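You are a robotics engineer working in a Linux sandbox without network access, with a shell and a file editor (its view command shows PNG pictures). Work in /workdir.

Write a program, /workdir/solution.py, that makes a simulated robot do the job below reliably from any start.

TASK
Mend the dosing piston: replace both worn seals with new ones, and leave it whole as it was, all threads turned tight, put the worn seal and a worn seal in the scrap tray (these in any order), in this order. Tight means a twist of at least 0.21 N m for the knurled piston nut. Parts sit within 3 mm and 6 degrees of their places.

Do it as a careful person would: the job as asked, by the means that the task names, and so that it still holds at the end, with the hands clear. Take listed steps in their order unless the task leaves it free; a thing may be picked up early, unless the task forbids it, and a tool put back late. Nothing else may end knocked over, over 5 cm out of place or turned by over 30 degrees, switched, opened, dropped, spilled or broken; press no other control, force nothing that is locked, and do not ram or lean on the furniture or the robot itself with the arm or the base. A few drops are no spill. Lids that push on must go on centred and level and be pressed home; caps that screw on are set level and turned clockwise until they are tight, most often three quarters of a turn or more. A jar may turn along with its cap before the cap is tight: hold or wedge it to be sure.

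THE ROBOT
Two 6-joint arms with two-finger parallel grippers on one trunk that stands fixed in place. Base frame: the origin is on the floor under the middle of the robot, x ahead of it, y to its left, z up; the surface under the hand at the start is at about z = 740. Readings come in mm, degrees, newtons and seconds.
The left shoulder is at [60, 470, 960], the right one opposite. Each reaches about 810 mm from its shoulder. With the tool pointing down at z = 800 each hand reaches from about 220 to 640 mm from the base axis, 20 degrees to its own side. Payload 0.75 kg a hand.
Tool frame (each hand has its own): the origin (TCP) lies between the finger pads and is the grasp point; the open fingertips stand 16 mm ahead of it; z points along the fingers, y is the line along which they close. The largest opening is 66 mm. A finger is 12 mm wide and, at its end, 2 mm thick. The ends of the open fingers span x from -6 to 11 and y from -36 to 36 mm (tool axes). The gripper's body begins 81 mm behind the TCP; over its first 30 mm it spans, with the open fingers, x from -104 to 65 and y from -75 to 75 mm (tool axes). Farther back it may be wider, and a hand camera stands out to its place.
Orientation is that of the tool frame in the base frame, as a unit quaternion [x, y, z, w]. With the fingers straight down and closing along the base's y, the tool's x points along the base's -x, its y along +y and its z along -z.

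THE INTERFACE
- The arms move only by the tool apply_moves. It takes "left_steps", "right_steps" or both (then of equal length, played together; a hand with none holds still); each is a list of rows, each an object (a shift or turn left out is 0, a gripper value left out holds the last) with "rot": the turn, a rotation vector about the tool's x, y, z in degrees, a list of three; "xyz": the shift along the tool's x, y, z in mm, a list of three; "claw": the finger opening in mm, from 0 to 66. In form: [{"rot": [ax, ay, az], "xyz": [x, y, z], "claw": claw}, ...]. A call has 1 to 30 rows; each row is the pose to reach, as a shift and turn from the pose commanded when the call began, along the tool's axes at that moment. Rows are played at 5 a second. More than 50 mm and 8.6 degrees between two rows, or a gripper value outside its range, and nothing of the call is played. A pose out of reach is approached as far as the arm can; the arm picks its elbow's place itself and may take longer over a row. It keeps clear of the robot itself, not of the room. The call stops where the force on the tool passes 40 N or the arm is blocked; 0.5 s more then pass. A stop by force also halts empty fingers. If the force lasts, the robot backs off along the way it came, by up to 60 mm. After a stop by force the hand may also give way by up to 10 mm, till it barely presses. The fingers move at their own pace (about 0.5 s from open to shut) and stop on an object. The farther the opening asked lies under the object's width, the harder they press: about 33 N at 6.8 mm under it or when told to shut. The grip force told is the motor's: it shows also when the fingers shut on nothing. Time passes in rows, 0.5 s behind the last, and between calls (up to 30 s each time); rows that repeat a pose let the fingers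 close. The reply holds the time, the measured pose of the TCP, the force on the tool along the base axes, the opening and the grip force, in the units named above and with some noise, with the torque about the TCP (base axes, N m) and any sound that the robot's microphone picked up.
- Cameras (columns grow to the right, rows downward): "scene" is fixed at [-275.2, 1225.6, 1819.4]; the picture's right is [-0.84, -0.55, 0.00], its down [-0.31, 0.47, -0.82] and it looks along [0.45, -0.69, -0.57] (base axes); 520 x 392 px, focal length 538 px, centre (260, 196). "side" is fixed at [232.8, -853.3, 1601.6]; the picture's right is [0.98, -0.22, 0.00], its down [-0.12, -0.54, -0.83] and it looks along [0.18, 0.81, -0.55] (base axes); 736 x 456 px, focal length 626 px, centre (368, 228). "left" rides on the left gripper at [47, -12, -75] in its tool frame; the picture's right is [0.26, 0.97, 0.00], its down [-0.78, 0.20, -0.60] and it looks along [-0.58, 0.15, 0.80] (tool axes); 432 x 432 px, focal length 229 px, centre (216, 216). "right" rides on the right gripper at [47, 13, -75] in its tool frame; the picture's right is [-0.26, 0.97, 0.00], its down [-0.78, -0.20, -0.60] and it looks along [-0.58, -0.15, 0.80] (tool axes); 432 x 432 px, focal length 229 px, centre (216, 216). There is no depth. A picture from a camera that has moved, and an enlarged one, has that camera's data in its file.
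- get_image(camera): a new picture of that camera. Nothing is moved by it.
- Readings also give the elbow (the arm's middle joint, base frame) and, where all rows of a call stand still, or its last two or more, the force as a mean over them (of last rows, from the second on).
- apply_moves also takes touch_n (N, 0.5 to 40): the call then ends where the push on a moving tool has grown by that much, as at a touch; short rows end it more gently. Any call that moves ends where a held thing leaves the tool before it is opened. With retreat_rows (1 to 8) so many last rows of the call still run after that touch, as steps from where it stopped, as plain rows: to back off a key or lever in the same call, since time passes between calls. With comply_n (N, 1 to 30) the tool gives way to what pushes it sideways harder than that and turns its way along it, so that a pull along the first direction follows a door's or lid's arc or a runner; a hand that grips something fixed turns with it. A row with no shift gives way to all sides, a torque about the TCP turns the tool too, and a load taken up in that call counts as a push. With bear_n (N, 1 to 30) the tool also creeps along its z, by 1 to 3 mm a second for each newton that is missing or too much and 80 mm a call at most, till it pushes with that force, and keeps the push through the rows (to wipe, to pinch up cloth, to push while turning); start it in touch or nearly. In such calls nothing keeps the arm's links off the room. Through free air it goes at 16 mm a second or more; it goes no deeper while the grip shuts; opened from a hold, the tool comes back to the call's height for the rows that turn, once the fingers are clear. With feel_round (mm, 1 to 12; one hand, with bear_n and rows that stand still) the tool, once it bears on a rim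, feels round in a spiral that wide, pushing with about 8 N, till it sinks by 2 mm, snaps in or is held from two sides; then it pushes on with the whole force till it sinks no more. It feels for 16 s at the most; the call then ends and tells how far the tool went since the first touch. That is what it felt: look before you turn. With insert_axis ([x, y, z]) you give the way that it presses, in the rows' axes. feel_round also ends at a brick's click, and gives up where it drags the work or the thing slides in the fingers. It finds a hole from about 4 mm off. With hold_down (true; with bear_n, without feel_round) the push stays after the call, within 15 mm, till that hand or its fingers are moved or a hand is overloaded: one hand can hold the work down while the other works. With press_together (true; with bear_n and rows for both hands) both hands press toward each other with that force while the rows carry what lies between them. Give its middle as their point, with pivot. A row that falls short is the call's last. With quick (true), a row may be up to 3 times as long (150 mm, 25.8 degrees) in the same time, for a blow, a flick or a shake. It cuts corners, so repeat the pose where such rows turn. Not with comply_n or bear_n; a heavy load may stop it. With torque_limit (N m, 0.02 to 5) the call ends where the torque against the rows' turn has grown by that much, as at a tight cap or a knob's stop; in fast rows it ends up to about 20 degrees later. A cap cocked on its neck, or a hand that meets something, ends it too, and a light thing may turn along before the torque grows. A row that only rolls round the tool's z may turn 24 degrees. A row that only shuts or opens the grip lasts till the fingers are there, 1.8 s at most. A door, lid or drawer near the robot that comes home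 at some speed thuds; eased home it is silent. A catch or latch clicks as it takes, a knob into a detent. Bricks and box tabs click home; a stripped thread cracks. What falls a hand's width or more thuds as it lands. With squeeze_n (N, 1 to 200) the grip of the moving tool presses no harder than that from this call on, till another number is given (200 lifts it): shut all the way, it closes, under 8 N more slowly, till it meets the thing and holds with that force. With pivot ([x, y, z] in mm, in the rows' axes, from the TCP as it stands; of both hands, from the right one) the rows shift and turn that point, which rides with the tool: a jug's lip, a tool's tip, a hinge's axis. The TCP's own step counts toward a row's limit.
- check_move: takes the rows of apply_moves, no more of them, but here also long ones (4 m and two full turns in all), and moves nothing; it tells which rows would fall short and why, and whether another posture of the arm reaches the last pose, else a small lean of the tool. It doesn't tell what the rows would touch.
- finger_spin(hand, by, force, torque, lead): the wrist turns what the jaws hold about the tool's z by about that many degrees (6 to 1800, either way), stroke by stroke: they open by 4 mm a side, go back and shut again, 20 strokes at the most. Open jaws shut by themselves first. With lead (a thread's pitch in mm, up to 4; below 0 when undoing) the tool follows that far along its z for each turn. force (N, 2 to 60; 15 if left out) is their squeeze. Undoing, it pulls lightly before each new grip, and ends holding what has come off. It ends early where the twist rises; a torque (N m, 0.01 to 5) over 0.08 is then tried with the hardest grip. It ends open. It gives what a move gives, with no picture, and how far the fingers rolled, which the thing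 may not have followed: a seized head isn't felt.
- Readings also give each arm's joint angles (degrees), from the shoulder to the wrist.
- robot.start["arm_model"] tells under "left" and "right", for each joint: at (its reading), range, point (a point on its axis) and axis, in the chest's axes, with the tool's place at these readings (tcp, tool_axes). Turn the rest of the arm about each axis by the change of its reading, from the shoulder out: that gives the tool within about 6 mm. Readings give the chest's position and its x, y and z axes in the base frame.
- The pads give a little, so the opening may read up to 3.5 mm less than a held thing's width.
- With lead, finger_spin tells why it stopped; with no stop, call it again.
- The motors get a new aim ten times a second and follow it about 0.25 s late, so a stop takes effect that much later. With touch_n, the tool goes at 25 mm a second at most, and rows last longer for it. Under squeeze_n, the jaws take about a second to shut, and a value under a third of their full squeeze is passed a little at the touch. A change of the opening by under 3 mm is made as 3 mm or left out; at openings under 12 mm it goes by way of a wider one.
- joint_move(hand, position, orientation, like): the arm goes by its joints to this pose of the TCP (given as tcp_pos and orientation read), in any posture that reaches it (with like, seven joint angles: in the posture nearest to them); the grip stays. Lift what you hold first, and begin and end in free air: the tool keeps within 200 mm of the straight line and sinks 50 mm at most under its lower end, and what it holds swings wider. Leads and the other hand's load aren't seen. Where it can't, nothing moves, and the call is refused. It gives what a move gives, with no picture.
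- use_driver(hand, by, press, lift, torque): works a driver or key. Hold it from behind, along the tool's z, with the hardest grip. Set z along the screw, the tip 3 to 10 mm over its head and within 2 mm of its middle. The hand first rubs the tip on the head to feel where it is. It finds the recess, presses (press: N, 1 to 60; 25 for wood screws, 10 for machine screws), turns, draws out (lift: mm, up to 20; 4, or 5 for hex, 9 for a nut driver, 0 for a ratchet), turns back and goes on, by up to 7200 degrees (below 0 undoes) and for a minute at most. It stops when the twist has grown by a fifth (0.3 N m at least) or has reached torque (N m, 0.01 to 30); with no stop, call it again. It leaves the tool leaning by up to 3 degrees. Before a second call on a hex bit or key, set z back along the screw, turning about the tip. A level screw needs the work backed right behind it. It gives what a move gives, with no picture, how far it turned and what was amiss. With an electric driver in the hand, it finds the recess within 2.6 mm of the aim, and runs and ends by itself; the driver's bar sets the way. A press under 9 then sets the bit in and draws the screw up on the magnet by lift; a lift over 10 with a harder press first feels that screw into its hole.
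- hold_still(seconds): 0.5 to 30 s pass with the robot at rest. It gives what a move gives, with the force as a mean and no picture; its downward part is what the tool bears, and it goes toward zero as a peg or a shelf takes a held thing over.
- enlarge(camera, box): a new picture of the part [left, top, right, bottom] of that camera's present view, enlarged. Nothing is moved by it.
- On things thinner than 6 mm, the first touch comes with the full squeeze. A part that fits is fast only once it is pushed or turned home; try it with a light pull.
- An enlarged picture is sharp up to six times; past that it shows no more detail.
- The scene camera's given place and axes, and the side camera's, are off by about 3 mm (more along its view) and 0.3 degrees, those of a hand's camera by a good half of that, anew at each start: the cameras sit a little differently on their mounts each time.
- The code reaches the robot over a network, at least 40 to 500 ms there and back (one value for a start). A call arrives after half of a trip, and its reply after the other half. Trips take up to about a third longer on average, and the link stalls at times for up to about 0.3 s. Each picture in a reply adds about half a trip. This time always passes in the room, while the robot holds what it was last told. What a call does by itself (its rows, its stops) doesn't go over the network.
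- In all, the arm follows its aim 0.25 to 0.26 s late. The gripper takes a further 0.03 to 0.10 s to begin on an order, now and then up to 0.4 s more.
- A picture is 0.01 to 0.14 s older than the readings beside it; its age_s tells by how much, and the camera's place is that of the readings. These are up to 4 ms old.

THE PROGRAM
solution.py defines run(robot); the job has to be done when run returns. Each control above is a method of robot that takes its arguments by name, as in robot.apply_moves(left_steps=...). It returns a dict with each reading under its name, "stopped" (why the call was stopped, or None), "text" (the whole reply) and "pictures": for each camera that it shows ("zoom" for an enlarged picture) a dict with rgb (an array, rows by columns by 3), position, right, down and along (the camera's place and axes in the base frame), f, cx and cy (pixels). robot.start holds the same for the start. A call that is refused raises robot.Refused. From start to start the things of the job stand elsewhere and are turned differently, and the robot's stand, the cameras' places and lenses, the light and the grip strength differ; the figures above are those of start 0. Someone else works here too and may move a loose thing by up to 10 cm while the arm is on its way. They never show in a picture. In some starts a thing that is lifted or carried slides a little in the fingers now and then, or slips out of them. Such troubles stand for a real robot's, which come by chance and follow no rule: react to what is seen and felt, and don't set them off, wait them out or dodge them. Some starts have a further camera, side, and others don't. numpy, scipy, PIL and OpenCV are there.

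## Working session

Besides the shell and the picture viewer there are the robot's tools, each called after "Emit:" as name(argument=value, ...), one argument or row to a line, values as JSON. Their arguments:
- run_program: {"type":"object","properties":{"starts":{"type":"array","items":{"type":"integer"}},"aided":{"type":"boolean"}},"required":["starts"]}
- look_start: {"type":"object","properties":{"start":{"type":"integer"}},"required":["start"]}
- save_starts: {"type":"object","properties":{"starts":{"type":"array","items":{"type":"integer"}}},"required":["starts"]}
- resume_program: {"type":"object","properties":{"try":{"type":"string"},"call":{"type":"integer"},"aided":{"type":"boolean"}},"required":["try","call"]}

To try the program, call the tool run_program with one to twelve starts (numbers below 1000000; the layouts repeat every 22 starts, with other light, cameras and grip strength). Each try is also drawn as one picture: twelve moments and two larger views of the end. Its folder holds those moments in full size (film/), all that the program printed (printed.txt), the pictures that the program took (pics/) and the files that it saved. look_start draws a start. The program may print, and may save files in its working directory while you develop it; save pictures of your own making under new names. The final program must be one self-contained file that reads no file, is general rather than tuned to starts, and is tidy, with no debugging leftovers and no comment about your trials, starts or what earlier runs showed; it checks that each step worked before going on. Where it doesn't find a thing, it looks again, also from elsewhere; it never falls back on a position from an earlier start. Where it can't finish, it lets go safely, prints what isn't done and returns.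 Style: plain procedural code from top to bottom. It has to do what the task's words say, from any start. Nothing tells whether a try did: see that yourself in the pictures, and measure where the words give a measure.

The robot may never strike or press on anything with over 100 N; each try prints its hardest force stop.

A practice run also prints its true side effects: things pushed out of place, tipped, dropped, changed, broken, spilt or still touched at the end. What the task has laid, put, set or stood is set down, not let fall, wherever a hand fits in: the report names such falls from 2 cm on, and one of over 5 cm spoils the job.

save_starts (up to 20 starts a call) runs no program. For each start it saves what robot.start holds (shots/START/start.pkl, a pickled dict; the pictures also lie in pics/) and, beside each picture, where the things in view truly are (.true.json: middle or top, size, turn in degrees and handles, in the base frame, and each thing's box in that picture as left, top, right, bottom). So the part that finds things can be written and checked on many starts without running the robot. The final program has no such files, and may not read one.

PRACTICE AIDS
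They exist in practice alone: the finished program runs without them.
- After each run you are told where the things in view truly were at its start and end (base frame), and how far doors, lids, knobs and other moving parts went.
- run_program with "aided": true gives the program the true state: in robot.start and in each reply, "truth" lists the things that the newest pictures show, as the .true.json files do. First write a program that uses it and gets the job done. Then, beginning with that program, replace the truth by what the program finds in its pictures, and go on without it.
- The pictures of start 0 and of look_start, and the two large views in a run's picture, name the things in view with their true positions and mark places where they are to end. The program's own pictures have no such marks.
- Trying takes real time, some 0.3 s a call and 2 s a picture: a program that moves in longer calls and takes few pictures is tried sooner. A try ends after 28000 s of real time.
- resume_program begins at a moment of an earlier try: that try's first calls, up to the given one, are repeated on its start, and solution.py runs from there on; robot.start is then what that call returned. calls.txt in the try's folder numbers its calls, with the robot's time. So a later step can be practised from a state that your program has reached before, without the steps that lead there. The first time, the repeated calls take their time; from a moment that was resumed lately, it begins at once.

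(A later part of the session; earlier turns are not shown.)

```bash
cd /workdir; cut -c12-130 runs/020_start116/log.txt | tr -s ' '
```

```text
 4 dt 0.8 aim [0. 0. 0. 0.2] q [-0.7 0.4 -0. 0.1] [437.3 111.7 930.9]
 4 dt 0.8 aim [0. 0. 0. 0.4] q [-0.7 0.3 0.1 0.5] [437.1 113. 930.9]
 4 dt 0.9 aim [0. 0. 0. 0.6] q [-0.7 0.2 0.1 0.5] [437.2 112.9 931. ]
 4 dt 0.8 aim [0. 0. 0. 0.4] q [-0.6 0.2 0.1 0.5] [437.3 112.9 930.9]
 4 dt 0.9 aim [0. 0. 0. 0.2] q [-0.5 0. 0.1 0.6] [437.6 112.6 930.9]
 4 dt 0.8 aim [0. 0. 0. 0.] q [-0.5 -0.1 0.1 0. ] [439.4 111. 930.9]
 4 dt 0.8 aim [ 0. 0. 0. -0.2] q [-0.5 -0.1 0.1 0. ] [439.4 111. 930.9]
 3 dt 0.9 aim [ 0. 0. 0.2 -0.2] q [-0.5 -0.1 0.1 0. ] [439.5 111. 930.9]
 3 dt 0.8 aim [ 0. 0. 0.4 -0.2] q [-0.5 -0.1 0.1 -0.2] [439.9 110.6 930.8]
 3 dt 0.8 aim [ 0. 0. 0.6 -0.2] q [-0.5 -0.1 0.7 -0.1] [440.9 112.5 930.9]
 3 dt 0.9 aim [ 0. 0. 0.4 -0.2] q [-0.4 -0.1 0.4 -0.1] [440.5 111.6 930.7]
 3 dt 0.8 aim [ 0. 0. 0.2 -0.2] q [-0.4 -0.1 0.4 -0.1] [440.5 111.6 930.6]
 3 dt 0.9 aim [ 0. 0. 0. -0.2] q [-0.4 -0.1 0.2 -0.1] [439.8 111. 930.7]
 3 dt 0.8 aim [ 0. 0. -0.2 -0.2] q [-0.4 -0.1 -0.1 -0.1] [439.6 110.4 930.8]
 1 dt 0.9 aim [ 0.4 0. -0.2 -0.2] q [-0.3 -0.1 -0.2 -0.1] [439.3 110.3 929.7]
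 1 dt 0.8 aim [ 0.8 0. -0.2 -0.2] q [ 0. -0.1 -0.2 -0.2] [439. 110.3 926. ]
 1 dt 0.8 aim [ 1.2 0. -0.2 -0.2] q [ 0.2 -0.1 -0.2 -0.4] [439.6 109.9 924.6]
 1 dt 0.9 aim [ 1.6 0. -0.2 -0.2] q [ 0.5 0. -0.2 -0.6] [439.5 110. 921.3]
 1 dt 0.8 aim [ 2. 0. -0.2 -0.2] q [ 1.2 0. -0.2 -0.2] [438.3 111.3 915.3]
 1 dt 0.9 aim [ 1.6 0. -0.2 -0.2] q [ 1.2 0. -0.2 -0.3] [438.6 111.1 915.3]
 1 dt 0.8 aim [ 1.2 0. -0.2 -0.2] q [ 1.2 0. -0.2 0.2] [437.6 112.2 915.3]
 1 dt 0.9 aim [ 0.8 0. -0.2 -0.2] q [ 1.2 0. -0.2 -0.4] [439.1 110.8 915.4]
 1 dt 0.8 aim [ 0.4 0. -0.2 -0.2] q [ 1.2 0. -0.2 0. ] [437.9 111.8 915.6]
 1 dt 0.9 aim [ 0. 0. -0.2 -0.2] q [ 0.9 0. -0.1 0. ] [438.6 111.9 918.3]
 1 dt 0.8 aim [-0.4 0. -0.2 -0.2] q [ 0.6 0. -0. 0. ] [438.8 112.1 920.7]
 1 dt 0.9 aim [-0.8 0. -0.2 -0.2] q [ 0.1 0. -0.1 0. ] [439. 111.3 925.8]
 2 dt 0.8 aim [-0.8 0.3 -0.2 -0.2] q [-0.2 0. -0.1 -0.2] [439.6 110.8 928.1]
 2 dt 0.9 aim [-0.8 0.6 -0.2 -0.2] q [-0.2 0.5 -0.1 -0.6] [439.1 111.6 925.7]
 2 dt 0.8 aim [-0.8 0.9 -0.2 -0.2] q [-0.3 0.8 -0.1 -0.5] [438. 112.4 924.8]
 2 dt 0.8 aim [-0.8 1.2 -0.2 -0.2] q [-0.3 0.9 -0.1 -0.1] [436.6 113.6 924.3]
 2 dt 0.9 aim [-0.8 0.9 -0.2 -0.2] q [-0.3 0.9 -0.1 0.1] [436.1 114.1 924.5]
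 2 dt 0.8 aim [-0.8 0.6 -0.2 -0.2] q [-0.3 0.8 -0.1 0. ] [436.6 113.6 924.9]
 2 dt 0.9 aim [-0.8 0.3 -0.2 -0.2] q [-0.3 0.6 -0.3 0. ] [437. 112.7 926.1]
 2 dt 0.8 aim [-0.8 0. -0.2 -0.2] q [-0.3 0.3 -0.2 -0.1] [438.2 112.2 927.5]
 2 dt 0.9 aim [-0.8 -0.3 -0.2 -0.2] q [-0.3 -0.1 -0.2 0.1] [438.7 111.4 929.7]
 2 dt 0.8 aim [-0.8 -0.6 -0.2 -0.2] q [-0.4 -0.4 -0.1 -0.4] [441.3 109.6 931.4]
 4 dt 0.8 aim [0. 0. 0. 0.2] q [-0.5 -0.3 -0.1 0.5] [448.7 41.5 916.3]
 4 dt 0.8 aim [0. 0. 0. 0.4] q [-0.5 0.2 -0.1 -0.1] [448.9 41.3 914.1]
 4 dt 0.9 aim [0. 0. 0. 0.6] q [-0.5 -0.3 0.1 0.9] [447.7 43.2 915.8]
 4 dt 0.8 aim [0. 0. 0. 0.4] q [-0.5 -0.4 0.1 1. ] [447.7 43. 916.3]
 4 dt 0.8 aim [0. 0. 0. 0.2] q [-0.5 -0.4 -0.1 0.4] [448.5 40.9 916.3]
 4 dt 0.9 aim [0. 0. 0. 0.] q [-0.5 -0.2 0.1 0. ] [449.6 40.5 915.6]
 4 dt 0.8 aim [ 0. 0. 0. -0.2] q [-0.5 -0.2 0.1 0.3] [449.1 41. 915.6]
 3 dt 0.9 aim [ 0. 0. 0.2 -0.2] q [-0.4 -0.5 0.1 0.5] [448.9 41.2 916.3]
 3 dt 0.8 aim [ 0. 0. 0.4 -0.2] q [-0.2 -0.7 0.1 0.5] [449. 41. 915.8]
 3 dt 0.8 aim [ 0. 0. 0.6 -0.2] q [-0.1 -1. 0.7 0.6] [450.6 42. 916.2]
 3 dt 0.9 aim [ 0. 0. 0.4 -0.2] q [-0.1 -1. 0.7 0.6] [450.7 41.9 916.2]
 3 dt 0.8 aim [ 0. 0. 0.2 -0.2] q [-0.2 0.1 0.4 -0.5] [450.8 40.6 911.1]
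 3 dt 0.8 aim [ 0. 0. 0. -0.2] q [-0.2 0.1 0.4 -0.3] [450. 41.1 910.9]
 3 dt 0.9 aim [ 0. 0. -0.2 -0.2] q [-0.2 0. 0.1 -0.3] [449.4 40.4 911.3]
 1 dt 0.8 aim [ 0.4 0. -0.2 -0.2] q [-0.2 0.2 -0. -0.2] [448.4 40.8 910.1]
 1 dt 0.9 aim [ 0.8 0. -0.2 -0.2] q [-0.1 0.2 -0.1 -0.4] [448.8 39.8 909.7]
 1 dt 0.8 aim [ 1.2 0. -0.2 -0.2] q [ 0.1 0.4 -0.1 -0.6] [448.3 39.8 906.4]
 1 dt 0.9 aim [ 1.6 0. -0.2 -0.2] q [ 0.7 0.8 -0.1 -1. ] [448.1 39.9 898.7]
 1 dt 0.8 aim [ 2. 0. -0.2 -0.2] q [ 0.8 0.5 -0.2 -0.6] [447.6 40.4 898.6]
 1 dt 0.9 aim [ 1.6 0. -0.2 -0.2] q [ 0.9 0. -0.2 0.2] [446.8 41.3 900.2]
 1 dt 0.8 aim [ 1.2 0. -0.2 -0.2] q [ 1.3 -0.7 -0.1 0.4] [447.8 40.6 900.8]
 1 dt 0.9 aim [ 0.8 0. -0.2 -0.2] q [ 1.2 0.7 -0.1 -0.9] [448. 40.3 894.5]
 1 dt 0.8 aim [ 0.4 0. -0.2 -0.2] q [ 1.2 -0.6 -0.1 0.4] [447.4 41. 900.7]
 1 dt 0.8 aim [ 0. 0. -0.2 -0.2] q [ 1.2 -0.5 -0.1 0.3] [447.4 40.9 900.7]
 1 dt 0.9 aim [-0.4 0. -0.2 -0.2] q [ 0.6 -0.3 -0.1 -0.1] [448.1 39.7 905. ]
 1 dt 0.8 aim [-0.8 0. -0.2 -0.2] q [ 0.5 -0.7 -0.1 0.5] [447.8 40.2 907.9]
 2 dt 0.9 aim [-0.8 0.3 -0.2 -0.2] q [ 0. 0. -0.1 -0.3] [448.4 39.7 909.5]
 2 dt 0.8 aim [-0.8 0.6 -0.2 -0.2] q [-0.8 1.7 -0.1 -1.3] [447.5 40.5 908.1]
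 2 dt 0.9 aim [-0.8 0.9 -0.2 -0.2] q [-0.8 1.5 -0.1 -0.5] [446.5 42.1 909.8]
 2 dt 0.8 aim [-0.8 1.2 -0.2 -0.2] q [-0.8 1.4 -0. -0.4] [446.4 42.4 910.3]
 2 dt 0.8 aim [-0.8 0.9 -0.2 -0.2] q [-0.8 0.9 -0. -0.3] [447.4 41.2 912.9]
 2 dt 0.9 aim [-0.8 0.6 -0.2 -0.2] q [-0.7 0.4 -0. 0.3] [446.9 41.3 915.3]
 2 dt 0.8 aim [-0.8 0.3 -0.2 -0.2] q [-0.8 0.1 -0. 0.1] [447.8 40.5 916.8]
 2 dt 0.9 aim [-0.8 0. -0.2 -0.2] q [-0.8 0.1 -0. -0.2] [448.6 39.6 916.8]
 2 dt 0.8 aim [-0.8 -0.3 -0.2 -0.2] q [-0.7 -0.8 -0. 0.4] [448.9 39.2 921.3]
 2 dt 0.9 aim [-0.8 -0.6 -0.2 -0.2] q [-0.7 -1.1 -0.3 0.1] [449.4 37.1 922.7]
 0
 angles: [-0.4, -30.6, 0.0, 110.6, -0.1, 99.4, -0.4]
: [-42.0, -468.8, 1247.9]
ion: [0.2, 0.0, 960.0]
 [[1.0, 0.0, 0.0], [0.0, 1.0, 0.0], [0.0, 0.0, 1.0]]
```

```bash
cd /workdir && bash b1.sh && cat b1.sh && wc -l src/*.py && cat ed.py && cat src/a_base.py
```

```text
./build.sh src/a_base.py src/b_fit.py src/c_look.py src/d_spot.py src/e_plan.py src/f_move.py src/g_task.py src/z_debug.py
  271 src/a_base.py
  145 src/b_fit.py
  169 src/c_look.py
  171 src/d_spot.py
  149 src/e_plan.py
  154 src/f_move.py
  360 src/g_task.py
   34 src/z_debug.py
 1453 total
import re
FILES={'A':'a_base','B':'b_fit','C':'c_look','D':'d_spot','E':'e_plan','F':'f_move','G':'g_task','Z':'z_debug'}
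def path(k): return '/workdir/src/%s.py'%FILES[k]
def sub(k,a,b,n=1):
    s=open(path(k)).read(); assert a in s,(k,a); open(path(k),'w').write(s.replace(a,b,n))
def func(k,name,new):
    s=open(path(k)).read(); m=re.search(r'^def %s\(.*?(?=\n\n\n|\n*\Z)'%name,s,re.S|re.M); assert m,name
    new=new.strip('\n')
    s=s[:m.start()]+new+s[m.end():] if new else (s[:m.start()]+s[m.end()+3:] if m.end()+3<len(s) else s[:m.start()-2])
    open(path(k),'w').write(s)
"""Mends the dosing piston.

The nut is undone and the parts are parked on the table, the stack is built up again with the two new seals,
the nut is turned tight and the worn seals are laid in the scrap tray.

The arms' readings are off by some millimetres and degrees, so every place is measured with the hand's own
camera just before it is used, by fitting the outline of the thing to the picture. Units: mm, degrees, N.
"""
import cv2
import numpy as np
from scipy.spatial.transform import Rotation

UP = np.array([0., 0., 1.])
TABLE = 740.

# The arms. Joints: waist, shoulder, elbow, forearm roll, wrist pitch, wrist roll.
SHOULDER = {'left': np.array([60., 470., 960.]), 'right': np.array([60., -470., 960.])}
UPPER_ARM, FOREARM, HAND, BEND = 305.9, 299.9, 199.9, 11.24
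JOINT_MIN = np.array([-120, -60, 24, -100, 12, -171])
JOINT_MAX = np.array([120, 69, 160, 100, 122, 171])
FRICTION = np.array([.28, .75, .45, .1, .1, .28])       # how far a moving joint trails its aim
WIDEST = 66.

S = {}      # all that is known of the robot and the work


class Trouble(Exception):
    """A step that could not be done."""


# ---------------------------------------------------------------- geometry and kinematics

def turn(vector):
    return Rotation.from_rotvec(vector, degrees=True).as_matrix()


def turn_vector(R):
    return Rotation.from_matrix(R).as_rotvec(degrees=True)


def length(v):
    return np.linalg.norm(v, axis=-1)


def tilt_to(axis):
    """The shortest turn that takes the vertical to this axis."""
    side = np.cross(UP, axis)
    return turn(side / (length(side) + 1e-12) * np.degrees(np.arctan2(length(side), axis[2])))


def tilt_angle(R):
    return np.degrees(np.arccos(np.clip(R[2, 2], -1, 1)))


def arm_axes(hand, p):
    """Outward, sideways and up, for an arm that reaches toward p."""
    out = p - SHOULDER[hand]
    return turn([0, 0, np.degrees(np.arctan2(out[1], out[0]))])


def upright(hand, p, yaw=0.):
    """Fingers down, turned by yaw from the arm's plane."""
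    return arm_axes(hand, p) @ turn([0, 0, yaw]) @ turn([0, 180, 0])


def forward(hand, q):
    swing = turn([0, 0, q[0]])
    upper, fore = swing @ turn([0, q[1] + BEND, 0]), swing @ turn([0, q[1] + q[2], 0])
    R = fore @ Rotation.from_euler('ZYZ', q[3:], degrees=True).as_matrix()
    return SHOULDER[hand] + UPPER_ARM * upper[:, 2] + FOREARM * fore[:, 2] + HAND * R[:, 2], R


def inverse(hand, p, R, margin=0.):
    """The joint angles for a pose of the tool, or None where it is out of reach."""
    wrist = p - HAND * R[:, 2] - SHOULDER[hand]
    cosine = (wrist @ wrist - UPPER_ARM ** 2 - FOREARM ** 2) / (2 * UPPER_ARM * FOREARM)
    if abs(cosine) >= 1:
        return None
    bend = np.arccos(cosine)
    upper = np.arctan2(length(wrist[:2]), wrist[2]) - np.arctan2(FOREARM * np.sin(bend), UPPER_ARM + FOREARM * cosine)
    swing, upper, bend = np.degrees([np.arctan2(wrist[1], wrist[0]), upper, bend])
    M = (turn([0, 0, swing]) @ turn([0, upper + bend, 0])).T @ R
    q = np.r_[swing, upper - BEND, bend + BEND,
              np.degrees([np.arctan2(M[1, 2], M[0, 2]), np.arccos(np.clip(M[2, 2], -1, 1)), np.arctan2(M[2, 1], -M[2, 0])])]
    room = margin * np.array([1, .3, 1, 1, 1, 1])
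    return q if (q >= JOINT_MIN + room).all() and (q <= JOINT_MAX - room).all() else None


def levelling(hand, p):
    """The turn from the tool's orientation as it is read to the true one, as last measured by the camera."""
    axes = arm_axes(hand, p)
    return axes @ S['tilt'][hand] @ axes.T


def posture(hand, p, R, margin=0.):
    return inverse(hand, p - S['shift'][hand], levelling(hand, p).T @ R, margin)


def within_reach(hand, p, R, about=None, margin=1.):
    """This pose, leaning outward about a point no more than it takes to reach it."""
    about, side = p if about is None else about, arm_axes(hand, p)[:, 1]
    for lean in np.arange(0, 60, .5):
        tried = about + turn(side * -lean) @ (p - about), turn(side * -lean) @ R
        if posture(hand, *tried, margin) is not None:
            return tried
    raise Trouble('a place is out of reach')


def between(hand, q0, q1, fractions):
    """Joint angles along the way from one posture to another, with the tool on a straight line."""
    p0, p1 = forward(hand, q0)[0], forward(hand, q1)[0]
    path = []
    for t in fractions:
        plain = q0 + t * (q1 - q0)
        q = inverse(hand, p0 + t * (p1 - p0), forward(hand, plain)[1])
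        path.append(plain if q is None or abs(q[5] - plain[5]) > 90 else q)
    return path


def sag(q):
    """How far the arm's weight pulls each joint off its aim."""
    upper, fore, hand = np.sin(np.radians([q[1] + BEND, q[1] + q[2], q[1] + q[2] + q[4]])) * [UPPER_ARM, FOREARM, HAND]
    return np.array([0, (upper + .8 * fore + .2 * hand) / 360, (fore + .3 * hand) / 460, 0, hand / 670, 0])


# ---------------------------------------------------------------- moving

def call(control, **arguments):
    try:
        reply = getattr(S['robot'], control)(**arguments)
    except S['robot'].Refused as refusal:
        raise Trouble('a call was refused (%s)' % refusal)
    record(control, arguments, reply)  #D
    if 'clock' in reply:
        S['reading'] = reply
    return reply


def joint_signs(hand):
    side = -1 if hand == 'left' else 1
    return np.array([side, 1, 1, side, 1, side])


def joints(hand):
    return np.delete(S['reading'][hand + '_joint angles'], 2) * joint_signs(hand)


def tool(hand):
    reading = S['reading']
    return np.array(reading[hand + '_tcp_pos'], float), Rotation.from_quat(reading[hand + '_orientation']).as_matrix()


def pose(hand):
    """The tool's pose as it is read, corrected by what the camera has measured."""
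    p, R = tool(hand)
    return p + S['shift'][hand], levelling(hand, p) @ R


def opening(hand):
    return S['reading'][hand + '_gripper_width']


def jump(hand, q):
    """Goes to a posture through free air. After it, the motors' aim is known exactly."""
    aim = q - sag(q)
    p, R = forward(hand, aim)
    call('joint_move', hand=hand, position=p.tolist(), orientation=Rotation.from_matrix(R).as_quat().tolist(),
         like=np.insert(aim * joint_signs(hand), 2, 0).tolist())
    S['aim'][hand], S['adrift'][hand] = aim, False


def send(hand, rows, aim, claw, options):
    """Plays rows that end at this aim. Tells whether all of them were played."""
    if claw is not None:
        rows = [dict(row, claw=float(claw)) for row in rows]
    reply = call('apply_moves', **{hand + '_steps': rows}, **options)
    whole = not reply['stopped'] and 'out of reach' not in reply['text']
    if whole:
        S['aim'][hand] = aim
    else:
        note('STOPPED', reply['stopped'], [t for t in reply['text'].split('\n') if 'out of reach' in t])  #D
        S['aim'][hand], S['adrift'][hand] = joints(hand) - sag(aim) * .6, True
    if S['held'] and opening(hand) < S['held']['width'] - 8:
        kind, S['held'] = S['held']['kind'], None
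        raise Trouble('the %s slipped out of the fingers' % kind)
    return whole


def play(hand, aims, claw=None, **options):
    """Plays a list of joint aims as rows."""
    steps, aims = zip([S['aim'][hand]] + aims, aims), []
    for q0, q1 in steps:
        (p0, R0), (p1, R1) = forward(hand, q0), forward(hand, q1)
        aims += list(np.linspace(q0, q1, int(max(length(p1 - p0) / 46, length(turn_vector(R0.T @ R1)) / 8.2)) + 2)[1:])
    for first in range(0, len(aims), 30):
        p0, R0 = forward(hand, S['aim'][hand])
        some = aims[first:first + 30]
        rows = [{'xyz': ((p - p0) @ R0).tolist(), 'rot': turn_vector(R0.T @ R).tolist()} for p, R in (forward(hand, q) for q in some)]
        if not send(hand, rows, some[-1], claw, options):
            return False
    return True


def roll(hand, angle, claw=None, step=23.5, **options):
    """Rolls the wrist alone to this joint angle."""
    by = angle - S['aim'][hand][5]
    rows = [{'rot': [0, 0, a]} for a in np.linspace(0, by, int(abs(by) / step) + 2)[1:].tolist()]
    return send(hand, rows, np.r_[S['aim'][hand][:5], angle], claw, options)


def learn_bias(hand, heading):
    """After a move through free air: notes how far each motor's aim is off, by the joints that have moved and those that stuck."""
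    q, slack = joints(hand), .8 * FRICTION
    lead = S['aim'][hand] - q + sag(q)
    S['bias'][hand] = np.where(heading, lead - heading * slack, np.clip(S['bias'][hand], lead - slack, lead + slack))


def glide(hand, p, R, claw=None, last=1.5, fastest=32.):
    """Moves the tool along a straight line, slowing down toward its end, with sag and friction allowed for."""
    q0, q1 = joints(hand), posture(hand, p, R)
    if q1 is None:
        raise Trouble('a pose is out of reach')
    way = max(length(p - pose(hand)[0]), 4.5 * length(q1[3:] - q0[3:]), 4.5 * length(turn_vector(R @ pose(hand)[1].T)), .1)
    left, step = [0.], last
    while left[-1] + step < way * .97:
        left.append(left[-1] + step)
        step = min(fastest, 2 * step)
    aims, heading, mark = [], np.zeros(6), q0
    for q in between(hand, q0, q1, 1 - np.array(left[::-1]) / way):
        moved = np.abs(q - mark) > .08
        heading, mark = np.where(moved, np.sign(q - mark), heading), np.where(moved, q, mark)
        aims.append(q - sag(q) + heading * FRICTION)
    done = play(hand, aims, claw)
    S['bias'][hand] = np.zeros(6)
    if length(pose(hand)[0] - p) < 5:
        learn_bias(hand, heading)
    note_move(hand, p, q1, heading, last)  #D
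    return done


def nudge_aim(hand, shift):
    """The aim for a shift of a few millimetres. The wrist, which hardly sticks, makes the level part; the shoulder makes any rise."""
    q, step, used = joints(hand), np.zeros(6), [3, 4, 1][:len(shift)]
    rates = np.array([forward(hand, q + .1 * unit)[0] - forward(hand, q)[0] for unit in np.eye(6)[used]]) * 10
    step[used] = np.linalg.solve(rates.T[:len(shift)], shift)
    return q + step - sag(q) + S['bias'][hand] + np.tanh(step / .05) * .8 * FRICTION


def settle(hand, p, within, within_height):
    """Trims the tool's place."""
    for _ in range(6):
        miss, q = p - pose(hand)[0], joints(hand)
        if length(miss[:2]) < within and abs(miss[2]) < within_height:
            break
        play(hand, [nudge_aim(hand, miss if abs(miss[2]) >= within_height else miss[:2])])
        learn_bias(hand, np.sign(joints(hand) - q) * (np.abs(joints(hand) - q) > .15))
    note('   settled', _, pose(hand)[0] - p)  #D


def creep(hand, by):
    """Moves the tool straight up or down with a light force. Tells how far it went."""
    z = pose(hand)[0][2]
    play(hand, [nudge_aim(hand, UP * by * share) for share in (.1, .4, .7, 1)])
    note('   crept', by, pose(hand)[0][2] - z)  #D
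    return pose(hand)[0][2] - z


def relax(hand, claw=None, rows=1, **options):
    """Takes all push out of the arm where it stands."""
    q = joints(hand)
    return play(hand, [q - sag(q)] * rows, claw, **options)
```

```bash
cd /workdir && cat src/g_task.py
```

```text
# ---------------------------------------------------------------- taking and leaving parts

def grasp(hand, kind, grip):
    """Shuts the fingers on a part, gently if it is soft, and checks by their opening that they hold it."""
    soft = kind == 'new seal'
    relax(hand, 0, 9 if soft else 4, squeeze_n=5 if soft else 200)
    note('  shut', kind, opening(hand), S['reading'][hand + '_finger_force'])  #D
    if not -7 < opening(hand) - 2 * PARTS[kind][0] < 1.5:
        raise Trouble('the fingers did not shut on the ' + kind)
    S['held'] = {'kind': kind, 'grip': grip, 'width': opening(hand)}


def release(hand, width):
    S['held'] = None
    relax(hand)
    relax(hand, width, 2)


def pick_up(part, grips):
    """Takes a part from the table with one of these grips. It is measured twice on the way down."""
    kind = part['kind']
    for _ in range(3):
        planned, way = part['place'], taking_way(kind, part['place'], grips)
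        note_way('pick', kind, way)  #D
        if way['cost'] == np.inf:
            raise Trouble('there is no way to take the ' + kind)
        hand = way['hand']
        take_turn(hand)
        travel(hand, *holding_pose(hand, planned + UP * HOVER, way['grip'], way['yaw']), wide_for(kind, planned))
        see_part(hand, part, 22)
        if length((part['place'] - planned)[:2]) < max(5, way['room'] - 8):
            break
    glide(hand, *holding_pose(hand, part['place'] + UP * 16, way['grip'], way['yaw']), last=3)
    see_part(hand, part, 5)
    p, R = holding_pose(hand, part['place'], way['grip'], way['yaw'])
    glide(hand, p + UP, R)
    settle(hand, p, 1., 1.3)
    if length(pose(hand)[0] - p) > 3.5:
        raise Trouble('the fingers do not get round the ' + kind)
    grasp(hand, kind, way['grip'])
    S['loose'] = [other for other in S['loose'] if other is not part]
    return hand


def fetch(kind, parts):
    """Takes the one of these parts that is hardest to get at. If no grip that suits its next use reaches it, it is moved first."""
    if not parts:
        raise Trouble('the %s is not found' % kind)
    grips, any_grips = next_grips(kind), {hand: [grip_for(kind, lean) for lean in ALL_LEANS] for hand in SHOULDER}
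    cost, part = max(((taking_way(kind, part['place'], grips)['cost'], part) for part in parts), key=lambda pair: pair[0])
    if cost > 150 and taking_way(kind, part['place'], any_grips)['cost'] + 80 < cost:
        park(pick_up(part, any_grips))
        part = S['loose'][-1]
    return pick_up(part, grips)


def look_past(hand, place, yaw, half):
    """A picture of a place from the cruising height, seen past the held part."""
    R = upright(hand, place, yaw)
    travel(hand, *within_reach(hand, np.r_[place[:2], CRUISE] - R[:, 0] * 30, R, place))
    return look(hand, place, half)


def set_down(hand, place, yaw):
    """Lowers the held part till it stands at this place, and lets go."""
    held = S['held']
    p, R = holding_pose(hand, place, held['grip'], yaw)
    travel(hand, p + UP * 30, R)
    for depth in (5, 10, 15):
        glide(hand, p - UP * depth, R, last=2, fastest=8)
        height = pose(hand)[0][2] - p[2]
        note('  down', pose(hand)[0] - p)  #D
        if height > 2.5 - depth:
            break
    if not -12.5 < height < 8:
        S['shunned'].append(place)
        raise Trouble('the %s does not come to stand' % held['kind'])
    p, R = pose(hand)
    S['loose'].append({'kind': held['kind'], 'place': p + R @ held['grip'][0]})
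    release(hand, wide_for(held['kind'], place))


def park(hand):
    """Sets the held part down on a free spot of the table."""
    held = S['held']
    rise(hand)
    way = parking_way(hand, held['kind'], held['grip'], next_grips(held['kind']))
    note_way('park', held['kind'], way)  #D
    if way['cost'] == np.inf:
        raise Trouble('there is no free spot on the table')
    picture = without_held(hand, look_past(hand, way['place'], way['yaw'], 90))
    near = grid_points(way['place'], 50, CELL, way['place'][2]).reshape(-1, 3)
    near = near[length(near - way['place']) < 50]
    note('  spot', [ring_scores(picture, kind, near).max().round(2) for kind in {part['kind'] for part in S['loose']}])  #D
    if any(ring_scores(picture, kind, near).max() > .62 for kind in {part['kind'] for part in S['loose']}):
        raise Trouble('a part lies on the spot that was free')
    set_down(hand, way['place'], way['yaw'])


# ---------------------------------------------------------------- the nut

def nut_pose(hand, place, angle):
    """The pose for a grip on the nut with the wrist at this angle."""
    return within_reach(hand, *holding_pose(hand, place, grip_for('nut'), -angle), place + UP * 8)


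def twist(hand):
    return np.array(S['reading'][hand + '_ft_torque']) @ tool(hand)[1][:, 2]


def grip_nut(hand, angle):
    """Rolls the open hand to this angle, measures the nut's height, centres on it and shuts."""
    roll(hand, angle, 42)
    seat = S['piston'] + UP * SEATS[4]
    guess = seat + UP * S['gap']
    place, _, quality = fit(look(hand, guess + UP * 12, 30), part_shape('nut'), guess, np.eye(3), [4, 4, 4, 2, 2, 0])
    note('  nut', place - seat, quality, pose(hand)[0] - seat, np.degrees(pose(hand)[1][:2, 2]))  #D
    if quality < GOOD:
        raise Trouble('the nut is not seen')
    S['gap'] = place[2] - seat[2]
    p, R = nut_pose(hand, place, angle)
    if length(R[:, 2] - pose(hand)[1][:, 2]) > .03:
        glide(hand, p, R)
    settle(hand, p, .8, 2.)
    grasp(hand, 'nut', grip_for('nut'))


def reach_nut(hand, angle):
    see_piston(hand)
    p, R = nut_pose(hand, S['piston'] + UP * (SEATS[4] + S['gap']), angle)
    glide(hand, *within_reach(hand, np.r_[p[:2], pose(hand)[0][2]], R), last=8)
    glide(hand, p, R, wide_for('nut'))


def undo_nut(hand):
    """Turns the nut off stroke by stroke, and ends holding it."""
    reach_nut(hand, STROKE)
    for _ in range(14):
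        grip_nut(hand, STROKE)
        roll(hand, -STROKE)
        note('  undone', joints(hand)[5], twist(hand), opening(hand))  #D
        S['gap'] += PITCH * STROKE / 180
        if S['gap'] > 6.5 and creep(hand, 11) > 5.5:
            S['count'], S['gap'] = 4, 0.
            return
        release(hand, 42)
    raise Trouble('the nut does not come off')


def start_nut(hand):
    """Gives the nut its first turn on the thread, and tries it with a light pull."""
    roll(hand, STROKE)
    note('  started', twist(hand))  #D
    if creep(hand, 9) > 5:
        raise Trouble('the nut has not caught the thread')
    p, R = pose(hand)
    S['count'], S['gap'] = 5, (p + R @ S['held']['grip'][0] - S['piston'])[2] - SEATS[4]
    release(hand, 42)


def turn_home(hand, drag, before):
    """One stroke on the nut, in steps that shrink as it comes home. Gives the greatest twist that the wrist's motor felt."""
    angle, most = -STROKE, 0.
    grip_nut(hand, angle)
    while angle < STROKE and most < TIGHT:
        angle = min(STROKE, angle + (2 * STROKE if S['gap'] > 2.5 else 46 if max(most, before) < .12 else 15))
        roll(hand, angle)
        felt = twist(hand) - drag
        note('  turn', angle, joints(hand)[5], felt, opening(hand))  #D
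        if felt < most - .1:
            break
        most = max(most, felt)
    release(hand, 42)
    S['gap'] -= PITCH * (angle + STROKE) / 360
    return most


def tighten(hand):
    reach_nut(hand, -STROKE)
    roll(hand, -STROKE - 10)
    roll(hand, -STROKE)
    drag, most = twist(hand), 0.
    note('  drag', drag)  #D
    for _ in range(14):
        before, most = most, turn_home(hand, drag, most)
        if most >= TIGHT or min(most, before) >= TIGHT_ENOUGH:
            if S['gap'] > 1.5:
                raise Trouble('the nut is stuck before it is home')
            S['gap'], S['tight'] = 0., True
            print('The nut is tight with %.2f N m.' % most)
            return
    raise Trouble('the nut does not get tight')


# ---------------------------------------------------------------- the stack

def take_off(hand):
    """Lifts the top part off the piston."""
    see_piston(hand)
    kind, seat = WORN_STACK[S['count'] - 1], SEATS[S['count'] - 1]
    grip = min(piston_grips(kind)[hand], key=lean_of)
    p, R = holding_pose(hand, S['piston'] + UP * seat, grip, 0)
    glide(hand, p + UP, R, wide_for(kind))
    settle(hand, p, .8, 1.2)
    grasp(hand, kind, grip)
    p = pose(hand)[0] + UP * (STUD + 5 - seat)
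    glide(hand, *within_reach(hand, p, R, margin=0), last=5, fastest=6)
    if pose(hand)[0][2] < p[2] - 5:
        raise Trouble('the %s does not come off' % kind)
    S['count'] -= 1


def thread_on(hand, yaw):
    """Measures the held part and the spindle in one picture, and lowers the part till the spindle is in its bore."""
    held, point = S['held'], S['piston'] + UP * 35
    R = holding_pose(hand, point, held['grip'], yaw)[1]
    travel(hand, *within_reach(hand, point - R @ [28, 0, 64], R, point))
    picture = measure_held(hand, look(hand, point + (pose(hand)[0] - point) * .5, 55))
    place = measure(hand, picture, piston_shape(S['count']), S['piston'], 8)
    if place is None:
        raise Trouble('the piston is not seen as it should be')
    S['piston'] = place
    if held['kind'] == 'nut' and (lean_of(held['grip']) > 5 or length(held['grip'][0][:2]) > 3):
        raise Trouble('the nut lies askew in the fingers')
    entry = S['piston'] + UP * (SLEEVE if PARTS[held['kind']][1] > 10 else STUD)
    p, R = within_reach(hand, *holding_pose(hand, entry, held['grip'], yaw), entry)
    glide(hand, *within_reach(hand, p + UP * (S['piston'][2] + STUD + 12 - entry[2]), R), last=5)
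    for offset in ([0, 0], [1.5, 0], [-.8, 1.3], [-.8, -1.3]):
        glide(hand, p + UP * 4, R, fastest=8)
        settle(hand, p + np.r_[offset, 4], .5, 3.)
        creep(hand, p[2] - 6.5 - pose(hand)[0][2])
        note('  entered', pose(hand)[0] - p)  #D
        if pose(hand)[0][2] < p[2] - (2 if held['kind'] == 'nut' else 3.5):
            return R
        glide(hand, p + UP * 11, R, last=5)
    raise Trouble('the %s does not go onto the spindle' % held['kind'])


def push_home(hand, R):
    """Slides the held part down the spindle till it is stopped, checks that this is at its seat, and lets go."""
    held, seat = S['held'], S['piston'] + UP * SEATS[S['count']]
    for depth in (0, 6):
        glide(hand, np.r_[pose(hand)[0][:2], (seat - R @ held['grip'][0])[2] - depth], R, last=2, fastest=5)
    spindle = [(12, max(SLEEVE, SEATS[S['count'] + 1]))] * (S['count'] < 2) + [(4.9, SEATS[S['count'] + 1]), (4.9, STUD)]
    measure_held(hand, masked(look(hand, seat + UP * 8, 42), np.vstack([circle(*c)[:, :3] for c in spindle]) + S['piston']))
    p, R = pose(hand)
    miss = p + R @ held['grip'][0] - seat
    note('  seated', miss, S['reading'][hand + '_contact_force'])  #D
    if miss[2] > 3 or length(miss[:2]) > 5:
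        raise Trouble('the %s does not go home' % held['kind'])
    release(hand, wide_for(held['kind']))
    S['count'] += 1


def strip_piston():
    hand = S['worker']
    while not S['stripped']:
        checkpoint('strip %d' % S['count'])  #D
        if S['count'] == 0:
            see_piston(hand, recount=True)
            S['stripped'] = S['count'] == 0
        else:
            (undo_nut if S['count'] == 5 else take_off)(hand)
            park(hand)


def build_piston():
    while S['count'] < 5:
        checkpoint('build %d' % S['count'])  #D
        kind, count = NEW_STACK[S['count']], S['count']
        hand = fetch(kind, [part for part in S['loose'] if part['kind'] == kind])
        if kind == 'nut':
            thread_on(hand, STROKE - 10)
            start_nut(hand)
        else:
            push_home(hand, thread_on(hand, 0))
        see_piston(hand, recount=True)
        if S['count'] != count + 1:
            raise Trouble('the %s is not seen on the piston' % kind)
    if not S['tight']:
        checkpoint('tighten')  #D
        tighten(S['worker'])


# ---------------------------------------------------------------- the tray, and the whole job

def unscrapped():
    return [part for part in S['loose'] if part['kind'] == 'worn seal' and not in_tray(part['place'])]


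def scrap_seals():
    while unscrapped():
        checkpoint('scrap')  #D
        hand = fetch('worn seal', unscrapped())
        rise(hand)
        centre, axes = S['tray']
        way = tray_way(hand, [S['held']['grip']])
        picture = without_held(hand, look_past(hand, centre, way.get('yaw', 0), 110))
        place, turned, quality = fit(picture, tray_shape(), centre, axes, [14, 14, 3, .5, .5, 6])
        note('  tray rim', place - centre, turn_vector(turned @ axes.T), quality)  #D
        if quality < GOOD:
            raise Trouble('the tray is not where it was')
        S['tray'] = np.r_[place[:2], centre[2]], tilt_to(turned[:, 2]).T @ turned
        way = tray_way(hand, [S['held']['grip']])
        note_way('tray', 'worn seal', way)  #D
        if way['cost'] == np.inf:
            raise Trouble('there is no way into the tray')
        set_down(hand, way['place'], way['yaw'])


def undone():
    """What is still to be done, as far as is known."""
    scrapped = [part for part in S['loose'] if part['kind'] == 'worn seal' and in_tray(part['place'])]
    steps = (('taking the worn seals off', S['stripped']), ('building the piston up with new seals', S['stripped'] and S['count'] == 5),
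             ('tightening the nut', S['tight']), ('laying both worn seals in the scrap tray', len(scrapped) == 2))
    return [step for step, done in steps if not done]


def let_go():
    """Sets down whatever is still held, and takes the arm away."""
    for step in (back_off, park, withdraw):
        try:
            if S['active'] and (S['held'] or step is not park):
                step(S['active'])
        except Trouble as trouble:
            print('Trouble in letting go: %s.' % trouble)


def run(robot):
    S.update(robot=robot, reading=robot.start, active=None, aligned=set(), held=None, camera={}, aim={},
             adrift={hand: True for hand in SHOULDER}, doubt={hand: 8. for hand in SHOULDER},
             bias={hand: np.zeros(6) for hand in SHOULDER}, tilt={hand: np.eye(3) for hand in SHOULDER}, shift={hand: np.zeros(3) for hand in SHOULDER},
             piston=None, count=5, gap=0., stripped=False, tight=False, tray=None, loose=[], shunned=[])
    for hand in SHOULDER:
        p, R = tool(hand)
        S['camera'][hand], S['aim'][hand] = placed(robot.start['pictures'][hand], -p @ R, R.T), joints(hand)
    skip = resumed(robot)  #D
    for _ in range(ROUNDS):
        try:
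            if skip: skip = False  #D
            else:  #D
                pass  #D
                take_stock()  #D
            stop_early()  #D
#F          take_stock()
            if not undone():
                break
            strip_piston()
            build_piston()
            scrap_seals()
        except Trouble as trouble:
            print('Trouble: %s. Taking stock again.' % trouble)
            note('TROUBLE', trouble)  #D
        except Early: break  #D
        except Exception: dump(); raise  #D
    let_go()
    print('Not done: %s.' % ', '.join(undone()) if undone() else 'The piston is mended and the worn seals are in the scrap tray.')
    dump()  #D
```

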